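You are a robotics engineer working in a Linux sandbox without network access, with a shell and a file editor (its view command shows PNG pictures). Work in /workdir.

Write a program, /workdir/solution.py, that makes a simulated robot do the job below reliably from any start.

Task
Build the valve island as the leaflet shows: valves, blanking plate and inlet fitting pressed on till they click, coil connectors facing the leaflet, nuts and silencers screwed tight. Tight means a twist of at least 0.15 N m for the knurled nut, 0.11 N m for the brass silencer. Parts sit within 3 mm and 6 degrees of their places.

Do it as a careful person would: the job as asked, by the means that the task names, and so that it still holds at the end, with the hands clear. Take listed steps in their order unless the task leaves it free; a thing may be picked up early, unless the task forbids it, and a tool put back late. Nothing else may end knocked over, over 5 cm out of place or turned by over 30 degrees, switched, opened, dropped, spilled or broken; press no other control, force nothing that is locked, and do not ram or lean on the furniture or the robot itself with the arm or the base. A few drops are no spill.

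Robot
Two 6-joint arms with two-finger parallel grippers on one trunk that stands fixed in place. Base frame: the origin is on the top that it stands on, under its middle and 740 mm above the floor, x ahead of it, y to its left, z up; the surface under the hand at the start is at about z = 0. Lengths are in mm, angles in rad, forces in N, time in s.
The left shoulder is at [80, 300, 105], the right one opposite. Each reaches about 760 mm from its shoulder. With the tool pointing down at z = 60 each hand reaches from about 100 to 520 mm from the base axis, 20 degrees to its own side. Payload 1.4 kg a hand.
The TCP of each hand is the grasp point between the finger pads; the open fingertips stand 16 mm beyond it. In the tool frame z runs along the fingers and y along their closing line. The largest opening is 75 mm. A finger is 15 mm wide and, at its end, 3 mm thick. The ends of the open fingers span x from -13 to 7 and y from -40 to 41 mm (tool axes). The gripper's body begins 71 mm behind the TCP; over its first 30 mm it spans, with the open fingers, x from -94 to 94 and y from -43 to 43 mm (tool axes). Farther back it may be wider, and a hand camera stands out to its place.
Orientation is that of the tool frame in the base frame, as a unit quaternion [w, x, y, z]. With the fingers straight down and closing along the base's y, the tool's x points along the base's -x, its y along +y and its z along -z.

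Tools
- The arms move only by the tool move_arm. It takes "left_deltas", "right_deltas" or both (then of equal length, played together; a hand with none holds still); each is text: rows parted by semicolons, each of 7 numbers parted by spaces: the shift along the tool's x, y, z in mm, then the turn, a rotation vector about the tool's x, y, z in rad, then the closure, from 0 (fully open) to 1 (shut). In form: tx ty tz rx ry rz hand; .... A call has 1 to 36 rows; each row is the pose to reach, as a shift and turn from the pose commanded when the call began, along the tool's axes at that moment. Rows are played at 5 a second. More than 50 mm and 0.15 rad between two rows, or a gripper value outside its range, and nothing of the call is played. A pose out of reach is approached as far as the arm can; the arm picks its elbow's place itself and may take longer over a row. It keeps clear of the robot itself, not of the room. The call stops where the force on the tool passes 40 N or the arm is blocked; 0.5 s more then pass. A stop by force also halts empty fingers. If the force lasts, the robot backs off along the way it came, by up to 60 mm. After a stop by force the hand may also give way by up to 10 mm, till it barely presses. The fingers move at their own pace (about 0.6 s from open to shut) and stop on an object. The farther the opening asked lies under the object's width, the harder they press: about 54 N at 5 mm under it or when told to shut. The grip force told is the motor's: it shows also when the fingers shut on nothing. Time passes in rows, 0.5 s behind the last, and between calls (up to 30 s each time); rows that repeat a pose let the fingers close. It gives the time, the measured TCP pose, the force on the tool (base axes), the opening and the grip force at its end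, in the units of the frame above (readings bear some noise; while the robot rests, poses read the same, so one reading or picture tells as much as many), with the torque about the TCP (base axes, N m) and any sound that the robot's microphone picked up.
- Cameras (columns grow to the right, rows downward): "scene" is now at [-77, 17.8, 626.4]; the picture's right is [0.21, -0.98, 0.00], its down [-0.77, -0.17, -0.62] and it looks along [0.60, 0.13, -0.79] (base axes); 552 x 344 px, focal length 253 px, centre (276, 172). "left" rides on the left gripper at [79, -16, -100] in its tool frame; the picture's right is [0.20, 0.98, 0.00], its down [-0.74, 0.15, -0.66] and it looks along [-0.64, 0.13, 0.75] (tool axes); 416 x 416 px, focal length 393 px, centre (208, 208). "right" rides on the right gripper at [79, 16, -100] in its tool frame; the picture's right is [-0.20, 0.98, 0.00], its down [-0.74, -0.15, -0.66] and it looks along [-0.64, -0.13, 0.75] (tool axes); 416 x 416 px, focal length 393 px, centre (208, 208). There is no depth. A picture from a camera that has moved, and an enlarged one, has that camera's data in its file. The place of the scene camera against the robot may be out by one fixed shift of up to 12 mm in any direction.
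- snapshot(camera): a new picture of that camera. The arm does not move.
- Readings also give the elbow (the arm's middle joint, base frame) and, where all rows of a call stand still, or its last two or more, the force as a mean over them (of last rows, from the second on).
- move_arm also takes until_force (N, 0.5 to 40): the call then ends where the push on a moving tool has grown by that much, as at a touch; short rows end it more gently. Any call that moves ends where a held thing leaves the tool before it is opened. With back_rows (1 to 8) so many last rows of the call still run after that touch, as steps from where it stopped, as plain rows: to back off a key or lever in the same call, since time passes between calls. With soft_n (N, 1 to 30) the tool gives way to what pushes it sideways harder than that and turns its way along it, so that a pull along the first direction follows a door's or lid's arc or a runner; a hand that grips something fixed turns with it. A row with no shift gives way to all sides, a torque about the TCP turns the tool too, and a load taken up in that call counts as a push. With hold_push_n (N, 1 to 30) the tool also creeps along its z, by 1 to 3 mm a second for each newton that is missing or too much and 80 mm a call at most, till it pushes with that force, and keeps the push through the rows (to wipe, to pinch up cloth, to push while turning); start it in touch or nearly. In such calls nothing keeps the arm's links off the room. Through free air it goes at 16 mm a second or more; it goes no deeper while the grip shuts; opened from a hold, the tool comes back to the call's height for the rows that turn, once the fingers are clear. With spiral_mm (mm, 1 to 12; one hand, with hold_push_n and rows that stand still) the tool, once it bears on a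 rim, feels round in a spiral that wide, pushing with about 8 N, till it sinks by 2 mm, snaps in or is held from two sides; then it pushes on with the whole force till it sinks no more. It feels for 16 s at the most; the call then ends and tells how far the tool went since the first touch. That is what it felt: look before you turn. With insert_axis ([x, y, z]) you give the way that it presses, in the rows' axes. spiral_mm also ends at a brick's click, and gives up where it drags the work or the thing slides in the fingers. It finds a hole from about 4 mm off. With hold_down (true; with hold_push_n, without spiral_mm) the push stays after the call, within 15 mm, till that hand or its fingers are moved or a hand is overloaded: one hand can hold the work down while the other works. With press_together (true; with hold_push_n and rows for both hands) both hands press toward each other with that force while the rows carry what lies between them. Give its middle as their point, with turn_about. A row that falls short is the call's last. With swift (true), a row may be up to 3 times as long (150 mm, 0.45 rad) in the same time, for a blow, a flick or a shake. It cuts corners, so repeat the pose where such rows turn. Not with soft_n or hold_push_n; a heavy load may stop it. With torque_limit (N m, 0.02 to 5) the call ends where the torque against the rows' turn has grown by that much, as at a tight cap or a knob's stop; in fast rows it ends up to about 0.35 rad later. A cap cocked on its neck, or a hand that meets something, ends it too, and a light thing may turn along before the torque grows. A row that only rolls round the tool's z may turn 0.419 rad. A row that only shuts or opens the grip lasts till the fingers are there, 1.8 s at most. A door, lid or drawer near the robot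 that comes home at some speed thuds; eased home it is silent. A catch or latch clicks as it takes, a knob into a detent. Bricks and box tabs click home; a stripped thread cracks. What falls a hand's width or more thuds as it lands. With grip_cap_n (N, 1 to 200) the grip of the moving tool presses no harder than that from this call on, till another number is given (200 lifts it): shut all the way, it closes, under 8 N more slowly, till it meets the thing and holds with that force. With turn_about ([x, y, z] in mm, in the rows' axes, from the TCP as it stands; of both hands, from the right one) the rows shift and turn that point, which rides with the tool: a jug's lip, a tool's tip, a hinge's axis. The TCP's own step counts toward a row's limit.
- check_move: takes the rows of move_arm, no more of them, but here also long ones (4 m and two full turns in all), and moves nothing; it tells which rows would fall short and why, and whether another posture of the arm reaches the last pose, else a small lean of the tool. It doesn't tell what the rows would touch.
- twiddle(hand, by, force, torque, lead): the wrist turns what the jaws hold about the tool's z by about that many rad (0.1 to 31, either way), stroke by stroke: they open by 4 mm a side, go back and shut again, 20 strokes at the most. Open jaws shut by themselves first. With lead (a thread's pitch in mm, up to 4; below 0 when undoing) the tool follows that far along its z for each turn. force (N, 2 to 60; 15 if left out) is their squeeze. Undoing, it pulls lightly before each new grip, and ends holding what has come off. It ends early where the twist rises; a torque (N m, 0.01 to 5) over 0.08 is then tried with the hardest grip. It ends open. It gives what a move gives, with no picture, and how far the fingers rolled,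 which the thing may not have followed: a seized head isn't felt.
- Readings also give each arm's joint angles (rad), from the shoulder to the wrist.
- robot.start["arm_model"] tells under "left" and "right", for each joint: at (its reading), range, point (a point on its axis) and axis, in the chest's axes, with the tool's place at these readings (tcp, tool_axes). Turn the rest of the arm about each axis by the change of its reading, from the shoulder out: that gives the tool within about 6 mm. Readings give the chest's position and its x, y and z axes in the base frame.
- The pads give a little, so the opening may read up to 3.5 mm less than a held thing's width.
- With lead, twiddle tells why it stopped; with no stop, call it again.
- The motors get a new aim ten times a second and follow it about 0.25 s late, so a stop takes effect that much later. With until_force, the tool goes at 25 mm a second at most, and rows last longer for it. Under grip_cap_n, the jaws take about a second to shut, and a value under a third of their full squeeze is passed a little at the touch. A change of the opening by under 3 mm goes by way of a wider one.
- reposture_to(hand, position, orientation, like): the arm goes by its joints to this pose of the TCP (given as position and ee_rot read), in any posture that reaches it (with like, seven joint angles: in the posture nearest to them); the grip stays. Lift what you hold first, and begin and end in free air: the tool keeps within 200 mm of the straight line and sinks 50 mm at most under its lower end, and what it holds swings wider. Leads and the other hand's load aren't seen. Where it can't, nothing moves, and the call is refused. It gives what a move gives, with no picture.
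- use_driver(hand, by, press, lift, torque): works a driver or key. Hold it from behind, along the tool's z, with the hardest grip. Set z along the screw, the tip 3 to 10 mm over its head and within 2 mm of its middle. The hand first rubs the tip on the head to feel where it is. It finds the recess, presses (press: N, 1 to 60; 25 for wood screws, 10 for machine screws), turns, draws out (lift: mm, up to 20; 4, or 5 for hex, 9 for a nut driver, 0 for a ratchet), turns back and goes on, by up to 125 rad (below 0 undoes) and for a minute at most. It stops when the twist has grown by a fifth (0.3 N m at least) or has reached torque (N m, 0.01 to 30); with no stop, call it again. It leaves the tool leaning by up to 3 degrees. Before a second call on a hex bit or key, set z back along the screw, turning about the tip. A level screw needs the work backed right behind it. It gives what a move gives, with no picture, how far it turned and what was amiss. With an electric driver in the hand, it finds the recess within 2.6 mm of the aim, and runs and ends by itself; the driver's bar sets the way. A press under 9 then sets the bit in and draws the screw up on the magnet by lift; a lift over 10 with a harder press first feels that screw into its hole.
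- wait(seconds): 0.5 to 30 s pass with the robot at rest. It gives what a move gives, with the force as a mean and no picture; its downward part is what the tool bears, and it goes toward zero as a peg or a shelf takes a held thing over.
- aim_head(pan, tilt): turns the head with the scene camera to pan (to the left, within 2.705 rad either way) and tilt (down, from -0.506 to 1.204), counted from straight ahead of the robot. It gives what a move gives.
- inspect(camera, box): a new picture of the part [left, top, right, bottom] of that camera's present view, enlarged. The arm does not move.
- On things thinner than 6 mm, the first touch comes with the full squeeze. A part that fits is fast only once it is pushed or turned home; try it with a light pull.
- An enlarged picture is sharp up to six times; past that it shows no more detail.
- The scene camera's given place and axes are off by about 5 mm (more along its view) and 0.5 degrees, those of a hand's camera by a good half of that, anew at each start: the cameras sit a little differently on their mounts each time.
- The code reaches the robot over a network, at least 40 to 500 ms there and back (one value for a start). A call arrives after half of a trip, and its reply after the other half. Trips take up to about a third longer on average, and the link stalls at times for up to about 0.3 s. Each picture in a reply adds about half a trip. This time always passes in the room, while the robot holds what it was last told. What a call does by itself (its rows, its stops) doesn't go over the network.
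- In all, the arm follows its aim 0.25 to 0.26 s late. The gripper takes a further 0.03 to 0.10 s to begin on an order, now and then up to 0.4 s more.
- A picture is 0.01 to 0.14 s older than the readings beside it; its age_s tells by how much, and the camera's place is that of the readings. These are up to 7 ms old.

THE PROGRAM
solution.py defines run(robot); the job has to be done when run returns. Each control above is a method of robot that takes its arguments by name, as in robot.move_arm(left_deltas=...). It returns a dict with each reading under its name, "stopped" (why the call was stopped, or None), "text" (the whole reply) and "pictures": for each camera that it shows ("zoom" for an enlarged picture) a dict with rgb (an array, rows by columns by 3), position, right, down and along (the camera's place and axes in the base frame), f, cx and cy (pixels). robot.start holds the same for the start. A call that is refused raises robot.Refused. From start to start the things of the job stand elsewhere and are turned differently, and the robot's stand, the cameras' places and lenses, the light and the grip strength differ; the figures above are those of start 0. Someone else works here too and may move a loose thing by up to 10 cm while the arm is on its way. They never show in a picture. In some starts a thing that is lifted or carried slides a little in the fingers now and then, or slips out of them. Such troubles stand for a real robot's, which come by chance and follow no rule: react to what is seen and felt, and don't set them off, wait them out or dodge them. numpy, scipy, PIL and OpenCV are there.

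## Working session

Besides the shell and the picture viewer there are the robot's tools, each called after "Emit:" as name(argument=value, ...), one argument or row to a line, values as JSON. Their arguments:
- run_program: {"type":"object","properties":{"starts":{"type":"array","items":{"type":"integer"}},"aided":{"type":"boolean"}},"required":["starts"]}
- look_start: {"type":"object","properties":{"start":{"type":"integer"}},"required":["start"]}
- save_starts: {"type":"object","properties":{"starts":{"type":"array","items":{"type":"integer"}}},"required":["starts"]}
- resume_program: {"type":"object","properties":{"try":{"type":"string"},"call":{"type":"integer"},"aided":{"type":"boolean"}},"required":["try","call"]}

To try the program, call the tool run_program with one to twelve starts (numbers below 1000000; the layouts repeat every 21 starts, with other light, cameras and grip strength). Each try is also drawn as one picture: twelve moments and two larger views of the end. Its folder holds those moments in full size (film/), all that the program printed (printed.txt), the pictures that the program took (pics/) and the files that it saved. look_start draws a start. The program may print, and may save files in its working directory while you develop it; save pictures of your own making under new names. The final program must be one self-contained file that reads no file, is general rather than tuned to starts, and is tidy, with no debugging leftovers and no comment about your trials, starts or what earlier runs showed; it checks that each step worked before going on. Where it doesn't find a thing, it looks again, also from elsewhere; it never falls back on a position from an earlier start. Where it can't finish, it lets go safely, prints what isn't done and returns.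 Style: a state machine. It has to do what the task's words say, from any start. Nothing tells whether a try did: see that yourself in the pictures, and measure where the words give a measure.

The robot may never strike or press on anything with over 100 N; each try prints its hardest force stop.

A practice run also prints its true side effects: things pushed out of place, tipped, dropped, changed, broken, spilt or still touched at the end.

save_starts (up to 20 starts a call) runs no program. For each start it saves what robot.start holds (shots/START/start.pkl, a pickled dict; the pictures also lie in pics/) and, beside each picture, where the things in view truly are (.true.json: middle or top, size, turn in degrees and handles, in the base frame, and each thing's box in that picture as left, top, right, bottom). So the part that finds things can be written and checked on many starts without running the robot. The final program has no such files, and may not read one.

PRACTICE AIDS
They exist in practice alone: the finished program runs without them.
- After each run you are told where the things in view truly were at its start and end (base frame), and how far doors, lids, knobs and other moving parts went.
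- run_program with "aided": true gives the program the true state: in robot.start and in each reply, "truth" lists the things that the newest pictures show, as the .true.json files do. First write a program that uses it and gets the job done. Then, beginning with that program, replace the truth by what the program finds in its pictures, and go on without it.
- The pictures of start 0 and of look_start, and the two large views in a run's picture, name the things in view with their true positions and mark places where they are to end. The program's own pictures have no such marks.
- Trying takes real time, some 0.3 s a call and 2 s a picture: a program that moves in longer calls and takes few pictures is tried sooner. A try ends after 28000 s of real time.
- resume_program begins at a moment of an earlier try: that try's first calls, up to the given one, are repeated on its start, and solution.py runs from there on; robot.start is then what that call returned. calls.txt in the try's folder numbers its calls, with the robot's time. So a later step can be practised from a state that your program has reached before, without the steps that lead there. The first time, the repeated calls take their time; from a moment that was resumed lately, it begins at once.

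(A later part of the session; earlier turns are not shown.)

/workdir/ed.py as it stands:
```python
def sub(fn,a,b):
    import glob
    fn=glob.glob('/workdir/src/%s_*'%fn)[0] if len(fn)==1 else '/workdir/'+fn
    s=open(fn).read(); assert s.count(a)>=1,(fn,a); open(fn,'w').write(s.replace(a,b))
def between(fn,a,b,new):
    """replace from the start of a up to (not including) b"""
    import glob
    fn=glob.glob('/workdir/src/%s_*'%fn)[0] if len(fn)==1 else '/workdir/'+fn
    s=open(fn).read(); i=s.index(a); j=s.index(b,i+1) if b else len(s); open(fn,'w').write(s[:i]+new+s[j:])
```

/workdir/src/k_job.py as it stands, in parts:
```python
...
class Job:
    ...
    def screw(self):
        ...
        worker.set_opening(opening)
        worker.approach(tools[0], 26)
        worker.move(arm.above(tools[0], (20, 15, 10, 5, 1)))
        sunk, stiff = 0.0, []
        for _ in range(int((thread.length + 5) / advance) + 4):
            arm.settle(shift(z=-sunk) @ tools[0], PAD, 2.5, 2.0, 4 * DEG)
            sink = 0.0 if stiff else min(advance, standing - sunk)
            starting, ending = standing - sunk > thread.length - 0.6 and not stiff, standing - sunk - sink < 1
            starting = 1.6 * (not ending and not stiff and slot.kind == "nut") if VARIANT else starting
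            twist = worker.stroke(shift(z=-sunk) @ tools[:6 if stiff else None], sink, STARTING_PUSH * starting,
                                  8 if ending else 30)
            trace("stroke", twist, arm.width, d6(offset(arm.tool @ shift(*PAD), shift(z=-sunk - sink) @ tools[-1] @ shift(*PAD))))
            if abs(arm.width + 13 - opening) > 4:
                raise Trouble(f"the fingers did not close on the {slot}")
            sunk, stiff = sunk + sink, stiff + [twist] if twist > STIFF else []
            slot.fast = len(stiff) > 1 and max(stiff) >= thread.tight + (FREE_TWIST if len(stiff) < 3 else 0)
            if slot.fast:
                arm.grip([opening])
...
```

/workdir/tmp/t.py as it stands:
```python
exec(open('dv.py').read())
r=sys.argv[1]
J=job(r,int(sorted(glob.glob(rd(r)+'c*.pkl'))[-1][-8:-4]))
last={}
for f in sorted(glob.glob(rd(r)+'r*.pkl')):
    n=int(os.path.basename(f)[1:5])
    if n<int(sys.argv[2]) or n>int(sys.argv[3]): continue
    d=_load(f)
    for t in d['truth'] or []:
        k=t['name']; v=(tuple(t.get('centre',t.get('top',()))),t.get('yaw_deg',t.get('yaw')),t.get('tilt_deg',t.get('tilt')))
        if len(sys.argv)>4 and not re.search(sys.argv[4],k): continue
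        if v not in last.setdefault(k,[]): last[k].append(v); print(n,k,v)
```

```bash
cd /workdir && cat src/i_plan.py
```

```text
# ----------------------------------------------------------------------------------------------------------
# Planning: ways for an arm, and the grips that bring a part to its place
# ----------------------------------------------------------------------------------------------------------

SELF_MARGIN, TRAVEL_MARGIN = 10.0, 22.0
FOLDED = np.array([0.0, -14.0, 110.0, 82.0, 0.0, 0.0]) * DEG

# Where the pads may take a part: the axis that they close along, the point between them, the width, and a penalty.
VALVE_HOLDS = [(0, (0, -4, 16), 26, 0), (0, (0, -20, 22), 26, 1.5), (0, (0, 20, 19), 26, 2), (0, (0, -27, 28), 26, 5),
               (0, (0, 27, 24), 26, 5), (1, (0, 0, 17), 70, 8), (2, (0, -16, 17), 34, 1)]
STEM_WIDTH, STEM_PENALTY = 8.7, 6
HOLDS = {
    "plate": [(0, (0, 0, 12.5), 26, 0), (0, (0, -20, 12.5), 26, 2), (0, (0, 20, 12.5), 26, 2), (0, (0, 0, 8), 26, 1),
              (0, (0, 0, 4), 26, 1), (1, (0, 0, 12.5), 70, 8), (1, (0, 0, 4), 70, 8), (2, (0, 0, 8), 16, 1)],
    "coil": [(0, (0, -6, 14), 24, 0), (0, (0, -6, 21), 24, 1), (0, (0, -16, 24), 24, 4), (0, (0, 6, 23), 24, 4),
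             (1, (0, 0, 14), 44, 3), (2, (0, -8, 14), 28, 1)],
    "nut": [(0, (0, 0, 12), 22, 0), (0, (0, 0, 8), 22, 1), (0, (0, 0, 5), 22, 2), (0, (0, 4, 12), 22, 2),
            (0, (0, -4, 12), 22, 2), (2, (0, 0, 8), 16, 4), (2, (6, 0, 8), 16, 5)],
    "silencer": [(0, (0, 0, 27), 16, 0), (0, (0, 0, 36), 16, 1.5), (0, (0, 3, 27), 16, 2), (0, (0, -3, 27), 16, 2),
                 (2, (0, 0, 21.5), 43, 5), (2, (4.5, 0, 21.5), 43, 7)],
    "fitting": [(0, (0, 0, 28), 17.5, 0), (0, (0, 0, 36), 17.5, 2), (0, (0, 3, 29), 17.5, 2),
                (0, (0, -3, 29), 17.5, 2), (2, (0, 0, 20), 40, 5), (2, (4.5, 0, 20), 40, 7)],
    **{colour: VALVE_HOLDS for colour in VALVE_COLOURS},
}


def bearing(arm, point):
    return math.atan2(*(point - arm.foot)[1::-1])


def clearance(arm, q, obstacles, opening=None, most=TRAVEL_MARGIN):
    """How far the arm and its load keep off the obstacles and off the arm itself; bulky links count 3 mm less."""
    body = arm.body(q, arm.width if opening is None else opening)
    front = body[:1] + ([(arm.load.shape, body[0][1] @ arm.load.T)] if arm.load and opening is None else [])
    own = gap(front + body[1:3], [(FOOT, shift(*arm.foot)), body[5]], SELF_MARGIN)
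    if own < SELF_MARGIN:
        return own - SELF_MARGIN
    return min(gap(front, obstacles, most), gap(body[1:], obstacles, most + 3) - 3, lowest(body[1:]) - 3)


def height(arm, q):
    """Of the lowest point of the hand and its load."""
    hand = arm.body(q, arm.width)[:3]
    return lowest(hand + ([(arm.load.shape, hand[0][1] @ arm.load.T)] if arm.load else []))


def ways_up(arm, q):
    """Postures over q at several levels, reached by the shoulder alone or straight up."""
    found, turned = [], q
    for level in (85, 135, 190):
        while height(arm, turned) < level and turned[1] > -45 * DEG:
            turned = turned - np.eye(6)[1] * DEG
        straight = arm.above(arm.true_pose(q), [max(level - height(arm, q), 0)])[0]
        found += [up for up in (turned, straight, (straight + [q[0], *FOLDED[1:5], q[5]]) / 2)
                  if height(arm, up) > level - 25 and arm.rooms(up).min() > -2 * DEG]
    return list(dict.fromkeys(map(tuple, found)))


def plan_route(arm, goal, obstacles):
    """Joint postures that take the arm to the goal: up, across, if need be swung toward the front or folded, and down."""
    @functools.lru_cache(maxsize=None)
    def clear(a, b, enough):
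        between = np.linspace(a, b, int(np.abs(np.subtract(b, a)) @ [600, 600, 400, 250, 180, 130] / 35) + 2)
        return all(min(clearance(arm, q, obstacles), height(arm, q)) >= enough for q in between[1:])

    start, goal = tuple(arm.q), tuple(goal)
    crossings = sorted(itertools.product(*(enumerate(ways_up(arm, np.array(q))) for q in (start, goal))),
                       key=lambda pair: pair[0][0] + pair[1][0])
    routes = [[goal]] * int(norm(offset(arm.true_pose(np.array(goal)), arm.tool)[:2]) < 60)
    routes += [[up, over, goal] for (_, up), (_, over) in crossings]
    routes += [[up, *(((start[0] + goal[0]) / 3, *q[1:]) for q in (up, over)), over, goal] for (_, up), (_, over) in crossings]
    routes += [[up, *((q[0], *FOLDED[1:5], roll) for q in (start, goal)), over, goal]
               for (_, up), (_, over) in crossings for roll in (0, -90 * DEG, 90 * DEG)]
    leaving, arriving = (min(clearance(arm, q, obstacles), height(arm, q)) for q in np.array([start, goal]))

    def passable(route, slack):
        needs = [TRAVEL_MARGIN - 4 * slack] * len(route)
        needs[0] = min(needs[0], leaving - 2 - slack)
        needs[-1] = min(needs[-1], arriving - 2 - slack)
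        return all(map(clear, [start] + route, route, needs))

    usable = (np.array(route) for slack in (0, 2, 4) for route in routes if passable(route, slack))
    route = next(filter(arm.permits, itertools.islice(usable, 30)), None)
    if route is None:
        raise NoWay(f"no clear way for the {arm.side} arm")
    return route


def plan_view(world, arm, target, distance=220, roll=0.0, part=None, unlike=()):
    """A posture from which the hand's camera looks down on the target past the fingers, as steeply as it can.

    unlike: the places of the camera in earlier views, from which this one is to differ.
    """
    sight, out = unit(arm.mount[:3, 2] - 0.2 * arm.mount[:3, 1]), (target - arm.foot) * [1, 1, 0]
    target, poses, costs = target + max(120 - norm(out), 0) * unit(out), [], []
    for tilt, sway, twist, stretch in itertools.product(range(-20, 66, 5), (0, -20, 20),
                                                        (0, -40, 40, -75, 75, -110, 110), (1, 1.25, 1.6, 2)):
        R = pointing_down(bearing(arm, target), tilt * DEG) @ rx(sway * DEG) @ rz(roll + twist * DEG)
        poses.append(pose(R, target - R @ (arm.mount[:3, 3] + distance * stretch * sight)))
        costs.append(math.acos(-R[2] @ sight) / DEG + 40 * stretch + 0.6 * abs(sway) + 0.5 * abs(twist) - 2 * min(tilt, 0)
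                     + 200 * sum(max(0.45 - norm(R @ sight - unit(target - eye)), 0) for eye in unlike))
    postures, room = arm.postures(np.array(poses))
    options, obstacles = [], world.obstacles(arm, part)
    for i in np.argsort(costs):
        q, eye = postures[i], apply(poses[i], arm.mount[:3, 3])
        if options and costs[i] > min(options)[0]:
            break
        if room[i] > 3 * DEG and height(arm, q) > 85 and clearance(arm, q, obstacles, most=25) >= 25:
            hidden = any(shape.hides(apply(inv(T), [target]), apply(inv(T), eye), -1)[0] for shape, T, _ in obstacles)
            options.append((costs[i] + 70 * hidden + 10 * (45 - arm.self_gap(q, world.arms)), i))
    if not options:
        raise NoWay(f"no view for the {arm.side} hand")
    return postures[min(options)[1]]


@functools.lru_cache(maxsize=None)
def grips(kind):
    """All ways to hold a part: the tool's poses in the part's frame, the widths and the penalties."""
    found = []
    for axis, point, width, penalty in HOLDS[kind]:
        for side in (1,) if kind in ROUND and axis == 0 else (1, -1):
            y, z = side * np.eye(3)[axis], np.eye(3)[axis - 1]
            for turn in np.arange(36) * 10 * DEG:
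                tool = pose(np.c_[np.cross(y, z), y, z] @ ry(turn), point) @ shift(*-PAD)
                found.append((tool, width, penalty))
    if kind in VALVE_COLOURS:
        for yaw, tilt in itertools.product(range(0, 360, 15), (-20, 0, 15, 30, 40, 50, 56, 62, 66)):
            tool = pose(pointing_down(yaw * DEG, tilt * DEG), (0, STEM_Y, 48 + abs(tilt) / 8)) @ shift(*-PAD)
            found.append((tool, STEM_WIDTH, STEM_PENALTY))
    return tuple(np.array(column) for column in zip(*found))


def off_the_table(tools):
    """Which of these poses of the tool keep the hand's camera, heel and fingertips above the table."""
    points, least = np.array([[90, 0, -115, 1], [-99, 0, -58, 1], [7, 0, 16, 1], [-4, 0, 16, 1]]), [19, 5, -1.5, -1.5]
    return (tools[..., 2, :] @ points.T > least).all(-1)


def best_opening(arm, tool, width, obstacles):
    """The opening for fingers that come down round a part of this width, and the play that they then have."""
    q, high = arm.above(tool, (0, 40))
    options = []
    for spare in (9, 6, 4, 2.5):
        opening = min(width + 2 * spare, FULL_OPENING)
        play = min((opening - width) / 2, clearance(arm, q, obstacles, opening, 9))
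        if options and play <= options[-1][1] and opening < options[-1][0]:
            break
        options.append((opening, play))
    opening, play = options[-1]
    return opening, min(play, clearance(arm, high, obstacles, opening, 9))


def collide(tools, opening, obstacles):
    """A quick test: which of these poses of the tool, all near one another, put the hand into an obstacle."""
    fingers = finger_shape(opening)
    points = np.vstack([fingers.corners, fingers.rim[fingers.rim[:, 2] > -45][::2], GRIPPER.solids[0].corners, (90, 0, -115)])
    points = (points @ tools[:, :3, :3].transpose(0, 2, 1) + tools[:, None, :3, 3]).reshape(-1, 3)
    inside = np.zeros(len(points), bool)
    for shape, T, _ in obstacles:
        if shape.distance(apply(inv(T), tools[:1, :3, 3]))[0] < 150:
            local = apply(inv(T), points)
            near = ((local > shape.low - 1) & (local < shape.high + 1)).all(1)
            inside[near] |= shape.distance(local[near]) < 1
    return inside.reshape(len(tools), -1).any(1)


class Move:
    """An arm takes a part that lies at `source` with the tool at `grip` in the part's frame, and brings it to `target`."""

    def __init__(self, arm, grip, width, play, source, target, final):
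        self.arm, self.grip, self.width, self.play = arm, grip, width, play
        self.source, self.target, self.final, self.troubles = source, target, final, 0


def plan_move(world, part, slot, aside=False, coming=()):
    """The first move of the cheapest series that brings a part to its slot, or None.

    Between two moves the part is set down, to be taken anew from another side or by the other arm.
    aside: the first move has to end on a free spot of the table.
    coming: things that are not there yet, but are to count as obstacles.
    """
    tools, widths, penalties = grips(part.kind)
    square = part.kind in ROUND and abs(part.T[2, 2]) > 0.9
    stops = [spun_like(part.T, world.M) if square else part.T, world.M @ shift(z=slot.rests_at) @ slot.seat]
    for spot, rest in itertools.product(world.free_spots(part), rest_poses(part.kind)[:1 if upright(part.T) else None]):
        yaws = [0] if part.kind in ROUND and abs(rest[2, 2]) > 0.9 else np.arange(12) * 30 * DEG
        stops += [pose(rz(yaw), spot) @ rest for yaw in yaws]
    spins = np.array([pose(rz(a)) for a in np.arange(24 if part.kind in ROUND else 1) * 15 * DEG])
    hands = (np.array(stops)[:, None] @ spins)[:, :, None] @ tools

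    # A stable part may be let go askew, where the hand would otherwise meet the table.
    askew = np.zeros(hands.shape[:3])
    for _ in range(0 if upright(part.T) or part.kind in ("silencer", "fitting") else 2):
        low = ~off_the_table(hands) & (np.arange(len(stops)) > 1)[:, None, None]
        askew += low
        for side in (-1, 1):
            chosen = low & (side * hands[..., 2, 0] > 0.4)
            hands[chosen] = shift(z=2) @ hands[chosen] @ about(ry(-side * 10 * DEG), PAD)

    slant = np.abs(hands[..., 2, 1])
    usable = (slant < (0.7 if part.stray else 0.14)) & (hands[..., 2, 2] < -0.38) & off_the_table(hands)
    usable[0] &= hands[0, ..., 2, :] @ [*TIP, 1] > (slant[0] - 0.14) * (widths / 2 + 12) - 1.5
    usable[1:] &= slant[1:] < 0.14
    usable[1] &= not slot.thread or widths < 30
    for stop, width in itertools.product((0, 1), set(widths)):
        chosen = usable[stop] & (widths == width)
        if chosen.any():
            usable[stop, chosen] = ~collide(hands[stop, chosen], width + 5, [*world.obstacles(part, *world.arms), *coming])
    rise = np.zeros(hands.shape)
    rise[1, ..., 2, 3] = slot.meets_at - slot.rests_at + 8
    costs = np.full((len(world.arms), *usable.shape), np.inf)
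    for arm, cost in zip(world.arms, costs):
        room = np.minimum(arm.postures(hands[usable])[1], arm.postures((hands + rise)[usable])[1]) / DEG
        room -= 2 * (np.nonzero(usable)[0] == 1)
        cost[usable] = np.where(room > 2.5, np.clip(9 - room, 0, None) ** 2 / 6, np.inf)
        if slot.thread:
            first_stroke = np.cumprod([np.isfinite(np.roll(cost[1], k, 0)) for k in range(12)], 0).sum(0)
            cost[1] += 20 / (1 + first_stroke)
        cost[1] += 25 * np.clip(-0.55 - hands[1, ..., 2, 0], 0, None)
        cost += 4 * hands[..., 2, 0] ** 2 + 30 * slant ** 2 + penalties + 2 * askew + 4 * (arm is not world.arms[0])
        cost += np.clip(4 - (hands[..., 2, :] @ [*TIP, 1]), 0, None)
        for T in world.failed_poses:
            cost += 6 * (apart(hands, T) < 15)
        for T in world.barred_poses[arm.side]:
            cost[apart(hands, T) < 15] = np.inf

    # Nearness to other things is dear to reckon, so it is added only for the grips of the series that looks best.
    # The longer that goes on, the more of it is put up with.
    plays = {}
    for attempt in range(1200):
        series = cheapest_series(np.where(askew > 0, np.inf, costs), costs, aside)
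        if series is None:
            return None
        if plays.keys() >= set(series):
            (a, _, _, g), (_, stop, _, _) = series[:2]
            source, target = (hands[index[1:]] @ inv(tools[g]) for index in series[:2])
            return Move(world.arms[a], tools[g], widths[g], plays[series[0]], source, target, stop == 1)
        for index in set(series) - plays.keys():
            arm, hand, g = world.arms[index[0]], hands[index[1:]], index[3]
            obstacles = [*world.in_the_way_of(arm, part), *coming]
            play = plays[index] = best_opening(arm, hand, widths[g], obstacles)[1]
            fits = gap([(GRIPPER, tools[g]), (CAMERAS[arm.side], tools[g])], [(part.shape, pose())], 4) >= 4
            costs[index] += max(0.0, 7 - play) ** 2 / 3 if play > 1.2 and fits else np.inf
            own = arm.self_gap(arm.postures(hand)[0], world.arms)
            costs[index] += max(0.0, 35 - own) ** 2 / 30 if own > 0 else np.inf
        costs[tuple(zip(*plays))] -= 0.1 * (attempt > 150)
    return None


def cheapest_series(taking, leaving, aside):
    """Indices (arm, stop, spin, grip), by turns of taking and leaving the part, from stop 0 to stop 1; or None."""
    take, leave = taking.min(2), leaving.min(2)
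    to_go = [np.where(np.arange(take.shape[1]) == 1, 0, np.inf)]
    for _ in range(3):
        holding = (leave + to_go[-1][:, None]).min(1, keepdims=True)
        to_go.append(np.minimum(to_go[-1], 8 + (take + holding).min((0, 2))))
    to_go[-1][:1 + aside] = np.inf
    series, stop = [], 0
    while stop != 1:
        onward = leave + to_go.pop()[:, None]
        total = take[:, stop] + onward.min(1)
        if not np.isfinite(total.min()):
            return None
        a, g = np.unravel_index(total.argmin(), total.shape)
        series.append((a, stop, taking[a, stop, :, g].argmin(), g))
        stop = onward[a, :, g].argmin()
        series.append((a, stop, leaving[a, stop, :, g].argmin(), g))
    return series


def lowest_point(things, R):
    """The point that meets a level surface first, of things that the tool carries at the orientation R."""
    corners = np.vstack([apply(T, shape.corners) for shape, T in things])
    heights = corners @ R[2]
    return corners[heights < heights.min() + 0.8].mean(0)


def plan_press(world, arm, slot, seat):
    """How to bear down on a part at its seat: the tool's pose, the point of it that touches, and the opening.

    The fingers keep off a valve's override button: they straddle it, or touch in front of it. They reach round a coil.
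    """
    all_round = range(0, 360, 30)
    touches = [(slot.shape.high * UP, 8, all_round)]
    if slot.kind in VALVE_COLOURS:
        touches = [((0, -4, 34), 14, (90, -90)), ((0, -21, 34), 0, all_round)]
    if slot.kind == "coil":
        touches = [((0, COIL_HOLE_Y, 12), 33, (90, -90)), ((0, COIL_HOLE_Y, 20), 31, (90, -90))]
    obstacles, options = world.obstacles(arm, slot) + [(slot.shape, shift(z=-9) @ seat)], []
    for rank, (point, opening, yaws) in enumerate(touches):
        for tilt, yaw in itertools.product(range(-20, 41, 10), yaws):
            R = pointing_down(yaw_of(seat) + yaw * DEG, tilt * DEG)
            contact = lowest_point([(finger_shape(opening), pose())], R)
            tool = pose(R, apply(seat, point) - R @ contact)
            postures, room = arm.postures(np.array([shift(z=10) @ tool, tool]))
            if room.min() > 2.5 * DEG and (play := clearance(arm, postures[1], obstacles, opening, 7)) > 2:
                cost = 40 * rank + abs(tilt) / 2 - 3 * play - min(room.min() / DEG, 10) + abs(postures[1, 5])
                options.append((cost + 3 * max(25 - arm.self_gap(postures[1], world.arms), 0), tool, contact, opening))
    if not options:
        raise Trouble("no room to press")
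    return min(options, key=lambda option: option[0])[1:]


def useful_shifts(arm, part, obstacles):
    """Clear shifts over the table that take a part into the open and within easy reach of the arm, the best first."""
    found = []
    for heading in bearing(arm, part.middle) + np.arange(24) * 15 * DEG:
        steps = np.r_[0, 24:201:8][:, None] * rz(heading)[:, 0]
        gaps = np.array([gap([(part.shape, shift(*step) @ part.T)], obstacles) for step in steps])
        strain = np.clip(np.abs(norm(part.middle + steps - arm.foot) - 350) - 170, 0, None)
        costs = 0.5 * strain - gaps + 0.1 * norm(steps)
        costs[np.minimum.accumulate(gaps) < min(gaps[0] - 1, 12)] = np.inf
        if costs.argmin():
            found.append((costs.min(), steps[costs.argmin()]))
    return [step for _, step in sorted(found, key=lambda f: f[0])]


def resting_lift(things, tool, part):
    """How far the tool has to be raised till the things that it carries are clear of a part."""
    lift = 0.0
    for shape, T in things:
        points, down = apply(inv(tool @ T) @ part.T, part.shape.rim), -(tool @ T)[2, :3]
        for planes in (solid.planes for solid in shape.solids):
            pace = planes[:, :3] @ down + 1e-9
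            crossings = (planes[:, 3:] + 1 - planes[:, :3] @ points.T) / pace[:, None]
            enter, leave = crossings[pace < 0].max(0), crossings[pace > 0].min(0)
            lift = leave[leave > enter].max(initial=lift)
    return lift


# The tool starts at a pose and moves by a step. Where it can't get down behind the part, it rides on its far edge.
Push = collections.namedtuple("Push", "tool contact step riding")
PUSH_ANGLES = np.array(list(itertools.product((*range(-56, 0, 8), *range(0, 77, 4)), (0, -15, 15),
                                              (0, -45, 45, -70, 70, -90, 90, -105, 105))))


def plan_push(arm, part, obstacles, opening=0, load=(), margin=2 * DEG):
    """How the closed fingers, or the (shape, pose) that they hold, can push or rake a part to a better place; or None."""
    pusher = [(finger_shape(opening), pose()), *load]
    tilt, sway, roll = PUSH_ANGLES.T * DEG
    turns = pointing_down(bearing(arm, part.middle) + sway, tilt) @ rz(roll)
    contacts = np.array([lowest_point(pusher, R) for R in turns])
    hands = pose(turns, -np.einsum("nij,nj->ni", turns, contacts))
    awkward = np.abs(PUSH_ANGLES) @ [1, 0.2, 0.05]

    def clear(tool, step):
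        tools = np.array([shift(*step * share) @ tool for share in np.linspace(0, 1, 6)] + [shift(z=15) @ tool])
        postures, room = arm.postures(tools)
        return (room.min() > margin and all(clearance(arm, q, obstacles, opening, 3) >= 3 for q in postures)
                and all(gap([(shape, T @ held) for shape, held in load], obstacles, 5) >= 5 for T in tools)
                and all(arm.self_gap(q, [arm]) > 5 for q in (*postures, *arm.above(tool, [50]))))

    for step in useful_shifts(arm, part, obstacles)[:7]:
        way, options = unit(step), []
        line = part.middle * [1, 1, 0] + (lowest([(part.shape, part.T)]) + 5) * UP - np.arange(60)[:, None] * way
        rear = line[np.flatnonzero(part.shape.distance(apply(inv(part.T), line + 5 * UP)) < 0.5).max(initial=0)]
        for beyond in (16, 10):
            tools = shift(*(rear - beyond * way)) @ hands
            hopeful = (contacts[:, 2] > 10) & (arm.postures(shift(z=20) @ tools)[1] > margin)
            for i in sorted(np.flatnonzero(hopeful), key=awkward.__getitem__):
                lift = resting_lift(pusher, tools[i], part)
                edge = resting_lift(pusher, shift(*way * (beyond + 2)) @ tools[i], part)
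                tool = shift(z=lift) @ tools[i]
                if 0.3 * beyond + lift <= edge < 45 and clear(tool, step):
                    options.append((awkward[i] - beyond, Push(tool, contacts[i], step, lift > 0)))
                    break
        if options:
            return min(options, key=lambda option: option[0])[1]
    return None


def plan_rake(world, arm, part):
    """A long part that the arm can take by one end to rake in a part beyond its reach, and that move; or None."""
    options = []
    for rake in world.loose:
        if rake is not part and rake.kind in ("plate", "coil", *VALVE_COLOURS):
            tools, widths, _ = grips(rake.kind)
            hands = rake.T @ tools
            usable = (np.abs(hands[:, 2, 1]) < 0.14) & (hands[:, 2, 2] < -0.45) & off_the_table(hands) & (widths < 30)
            for g in np.flatnonzero(usable & (arm.postures(hands)[1] > 4 * DEG)):
                if all(apart(hands[g], T) > 15 for T in world.failed_poses + world.barred_poses[arm.side]):
                    options.append((apply(inv(tools[g]), rake.shape.corners)[:, 2].max(), rake, tools[g], widths[g]))
    tries = 0
    for _, rake, grip, width in sorted(options, key=lambda option: -option[0]):
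        play = best_opening(arm, rake.T @ grip, width, world.in_the_way_of(arm, rake))[1]
        if play > 3 and arm.self_gap(arm.postures(rake.T @ grip)[0], world.arms) > 25 and tries < 5:
            tries += 1
            if plan_push(arm, part, world.in_the_way_of(arm, part), width, [(rake.shape, inv(grip))]):
                return rake, Move(arm, grip, width, play, rake.T, rake.T, False)
    return None


def plan_strokes(arm, centre, drop, opening, obstacles):
    """The longest clockwise run of tool poses whose fingers reach down round a point, and can sink with it by drop."""
    runs = []
    for tilt in (0, 8, 15, 22, 30):
        hand = pose(pointing_down(0, tilt * DEG)) @ shift(*-PAD)
        hand = shift(z=-lowest([(finger_shape(opening), hand)])) @ hand
        tools = np.array([pose(rz(bearing(arm, centre) + a * DEG), centre) for a in np.arange(105, -106, -7.5)]) @ hand
        postures, room = arm.postures(shift(z=-drop) @ tools)
        room = np.minimum(room, arm.postures(tools)[1])
        usable = [r > 2 * DEG and clearance(arm, q, obstacles, opening, 3) >= 2 for q, r in zip(postures, room)]
        for good, run in itertools.groupby(range(len(tools)), usable.__getitem__):
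            run = tools[list(run)]
            runs.append((good * len(run) - 0.15 * tilt, run))
    worth, run = max(runs, key=lambda r: r[0])
    if worth <= 0:
        raise Trouble("no room to turn")
    return run
```

```bash
cd /workdir && cat > tmp/e.py <<'E'
from ed import *
sub("k", """            starting = 1.6 * (not ending and not stiff and slot.kind == "nut") if VARIANT else starting
""", "")
E
./py tmp/e.py; grep -n "^==.*coil on the green" runs/044_start155/log.txt | cut -c1-80 | head -30
```

```text
1312:== 986 t1669 FETCH coil on the green valve | cpu 185 MB 235
1332:== 1000 t1689 INSERT coil on the green valve | cpu 185 MB 235
1374:== 1034 t1730 SEAT coil on the green valve | cpu 187 MB 235
1382:== 1039 t1741 CHOOSE coil on the green valve | cpu 187 MB 235
1383:== 1039 t1741 VERIFY coil on the green valve | cpu 187 MB 235
1404:== 1056 t1760 CHOOSE coil on the green valve | cpu 190 MB 235
1915:== 1411 t2355 EXAMINE nut on the coil on the green valve | cpu 208 MB 235
1921:== 1415 t2366 CHOOSE nut on the coil on the green valve | cpu 208 MB 235
1922:== 1415 t2366 FETCH nut on the coil on the green valve | cpu 209 MB 235
1942:== 1429 t2386 INSERT nut on the coil on the green valve | cpu 210 MB 235
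2105:== 1572 t2580 SEAT nut on the coil on the green valve | cpu 215 MB 235
2112:== 1577 t2590 CHOOSE nut on the coil on the green valve | cpu 215 MB 235
2113:== 1577 t2590 VERIFY coil on the green valve | cpu 215 MB 235
2134:== 1594 t2612 CHOOSE coil on the green valve | cpu 222 MB 235
2135:== 1594 t2612 VERIFY nut on the coil on the green valve | cpu 222 MB 235
2138:== 1596 t2612 SCREW nut on the coil on the green valve | cpu 222 MB 235
2194:== 1638 t2740 CHOOSE nut on the coil on the green valve | cpu 223 MB 235
2195:== 1638 t2740 VERIFY nut on the coil on the green valve | cpu 223 MB 235
2198:== 1640 t2740 CHOOSE nut on the coil on the green valve | cpu 224 MB 235
```

```bash
cd /workdir && ./lf 044_start155 986 1060; ./py tmp/t.py 044_start155 980 1640 coil | head -40; ./lf 044_start155 1572 1600
```

```text
== 986 t1669 CHOOSE coil on the red valve
 986 t1669 FETCH coil on the green valve;fetch left coil tilt -10.54 width 24 42 9.00 True;locate 0.77 [-1.0 0.8 1.4 -1.0 0.6 1.4];locate 0.77 [-0.4 -0.4 0 0.0 0.0 0.1];load 0.84 [-0.2 -0.1 0.1 -0.8 0.0 -0.4] 23.10
 1000 t1689 INSERT coil on the green valve;sight 0.88 486 [0.2 1.4 -0.7 -0.1 -0.1 0.0];load 0.79 [0 0.2 0.1 -0.3 0.0 -0.1] 23.10;island 0.88 488 [-0.3 -0.9 0.6 0.1 0.0 0];settled False [0.6 0.0 0.2 -0.1 -0.2 -0.1];load 0.79 [0 0.0 0.0 0 0 0] 23.10;island 0.88 440 [-0.3 0.3 0.4 0.1 0.1 0.2];settled True [0.1 -0.1 0.7 -0.5 0.1 0.2];dipped 3.06 [-0.3 -0.2 34.9 -0.4 0.0 0.0];dipped 2.86;load 0.81 [0.0 0 0.0 0.0 0.0 0.0] 23.10;island 0.87 447 [0.3 0.9 1.0 0.1 0.1 0.2];settled True [0.3 -0.3 -0.4 -0.2 -0.1 0.1];dipped 3.70 [-1.4 0.9 34.3 -0.1 0.0 0.1]
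 1034 t1730 SEAT coil on the green valve;down [-0.6 0.4 32.7 -1.2 -3.2 0.1] ();pushed [-0.4 0.4 35.4 -1.3 -3.5 0.1] ()
 1039 t1741 CHOOSE coil on the green valve
 1039 t1741 VERIFY coil on the green valve;island 0.77 261 [-0.1 0.6 -0.2 0.2 0.0 0.3];seated 0.38 0.45 206 [-0.1 -0.1 -11.1 1.0 -1.5 -0.8];sight 0.73 626 [-0.1 1.2 0.1 -0.3 0.1 -0.1];island 0.75 629 [-0.1 -0.1 0.3 0.2 0.0 0.0];seated 0.28 0.31 230 [0.0 0.1 -7.7 -1.3 0.5 -3.2];sight 0.80 449 [-1.0 -3.3 -1.4 0.4 0 0.0];island 0.81 453 [0.8 1.7 1.0 -0.2 0.0 0.0];seated 0.45 0.46 202 [-0.1 0.0 -24.9 -0.6 -1.7 -0.6];sight 0.76 483 [-0.7 -0.3 -0.6 0.4 0.3 0];island 0.77 504 [1.3 -0.5 0.3 -0.2 -0.2 0.0];seated 0.50 0.51 195 [0 0 -26.7 0.6 -1.8 0.0]
 1056 t1760 CHOOSE coil on the green valve
 1056 t1760 EXAMINE coil on the yellow valve;examine coil ((0.62 [0.9 1.1 -0.1 -0.1 -0.1 1.3]))
 1059 t1767 CHOOSE coil on the yellow valve
 1059 t1767 FETCH coil on the yellow valve;fetch left coil tilt -10.04 width 24 42 9.00 True;locate 0.89 [1.3 0.5 0.7 -0.5 1.1 -0.2];locate 0.76 [0.3 0.3 0.9 -0.1 1.4 0.2];load 0.78 [0.4 -0.4 0.8 0.1 0.4 -0.3] 23.10;
985 solenoid coil ((170.0, -14.0, 14.0), 149.0, 0)
985 solenoid coil ((516.0, 283.0, 82.0), -136.0, 0)
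985 solenoid coil ((483.0, 251.0, 82.0), -135.0, 0)
985 solenoid coil ((291.0, -4.0, 14.0), -78.0, 0)
1000 solenoid coil ((170.0, -14.0, 37.0), 150.0, 1)
1004 solenoid coil ((418.0, 190.0, 129.0), -135.0, 2)
1019 solenoid coil ((417.0, 185.0, 128.0), -135.0, 0)
1028 solenoid coil ((416.0, 186.0, 128.0), -135.0, 1)
1040 solenoid coil ((404.0, 205.0, 96.0), -146.0, 90)
1070 solenoid coil ((290.0, -4.0, 33.0), -78.0, 0)
1074 solenoid coil ((386.0, 156.0, 129.0), -135.0, 2)
1082 solenoid coil ((385.0, 152.0, 126.0), -135.0, 2)
1093 solenoid coil ((386.0, 153.0, 82.0), -135.0, 0)
1149 solenoid coil ((516.0, 282.0, 82.0), -136.0, 2)
1164 solenoid coil ((515.0, 283.0, 82.0), -136.0, 0)
1241 solenoid coil ((517.0, 282.0, 82.0), -131.0, 2)
1258 solenoid coil ((516.0, 283.0, 82.0), -131.0, 0)
1323 solenoid coil ((483.0, 250.0, 82.0), -136.0, 0)
1394 solenoid coil ((484.0, 250.0, 82.0), -137.0, 0)
1448 solenoid coil ((405.0, 205.0, 96.0), -143.0, 88)
1465 solenoid coil ((406.0, 206.0, 96.0), -143.0, 86)
1482 solenoid coil ((406.0, 206.0, 96.0), -142.0, 84)
1496 solenoid coil ((405.0, 208.0, 96.0), -142.0, 86)
1510 solenoid coil ((406.0, 207.0, 96.0), -142.0, 83)
1511 solenoid coil ((406.0, 207.0, 96.0), -142.0, 82)
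1527 solenoid coil ((406.0, 207.0, 96.0), -143.0, 81)
1528 solenoid coil ((406.0, 207.0, 97.0), -143.0, 81)
1541 solenoid coil ((405.0, 208.0, 96.0), -142.0, 84)
1558 solenoid coil ((406.0, 208.0, 97.0), -141.0, 81)
1578 solenoid coil ((433.0, 236.0, 68.0), -64.0, 90)
== 1572 t2580 SEAT nut on the green valve;first stroke 165.00 6.56
 1577 t2590 CHOOSE nut on the green valve
 1577 t2590 VERIFY coil on the green valve;island 0.78 350 [-0.1 0.3 -0.5 -0.1 -0.2 0.0];seated 0.35 0.47 238 [0.1 0 -2.4 1.3 0.9 -2.7];sight 0.70 503 [-0.8 1.1 1.4 -0.2 -0.2 -0.1];island 0.69 503 [0.2 -0.5 -1.2 0.1 0.1 0.0];seated 0.29 0.34 194 [0 0 -15.7 1.4 -0.1 13.4];sight 0.78 415 [-0.8 1.0 1.2 -0.2 -0.3 0.3];island 0.79 414 [-0.1 -0.5 -0.9 0.1 0.2 -0.2];seated 0.29 0.42 175 [0.0 0.0 -14.4 -0.5 1.2 -10.4];sight 0.74 373 [-1.0 -2.0 -0.2 1.0 -0.1 0.0];island 0.72 365 [1.1 -0.2 0.1 -0.1 -0.2 -0.1];seated 0.60 0.56 163 [0 0 -23.6 -0.5 -1.6 0.2]
 1594 t2612 CHOOSE coil on the green valve
 1594 t2612 VERIFY nut on the green valve;island 0.74 368 [1.1 -0.2 -0.1 -0.1 -0.2 0];seated 0.68 0.85 265 [0.2 0.2 11.4 -2.3 2.3 -8.5]
 1596 t2612 SCREW nut on the green valve;strokes 210.00 0.00;stroke 0.04 21.80 [-1.6 -0.3 0.7 -0.3 0.1 0.9];stroke 0.05 21.80 [0.2 0.8 -1.1 0.1 -0.1 0.9];stroke 0.03 22.00 [-0.2 0.8 -1.4 0.2 -0.1 1.0];stroke 0.04 22.00 [-0.2 0.6 -1.3 0.2 0 0.9];stroke 0.06 22.00 [-0.1 1.4 -1.4 0.2 -0.1 0.7];stroke 0.03 22.00 [-0.7 0.7 -1.7 -0.1 0 0.8];stroke 0.02 21.80 [0.0 1.0 -0.9 0.1 -0.1 1.0];stroke 0.02 21.80 [-0.3 0.4 -1.4 0.1 -0.3 1.0];stroke 0.07 21.60 [-0.6 0.6 -2.1 -0.1 0 1.0];stroke 0.25 21.60 [0.2 1.7 -1.0 0.2 -0.3 2.0];stroke 0.29 21.80 [1.2 2.5 -1.6 0.1 -0.6 175.1];
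```

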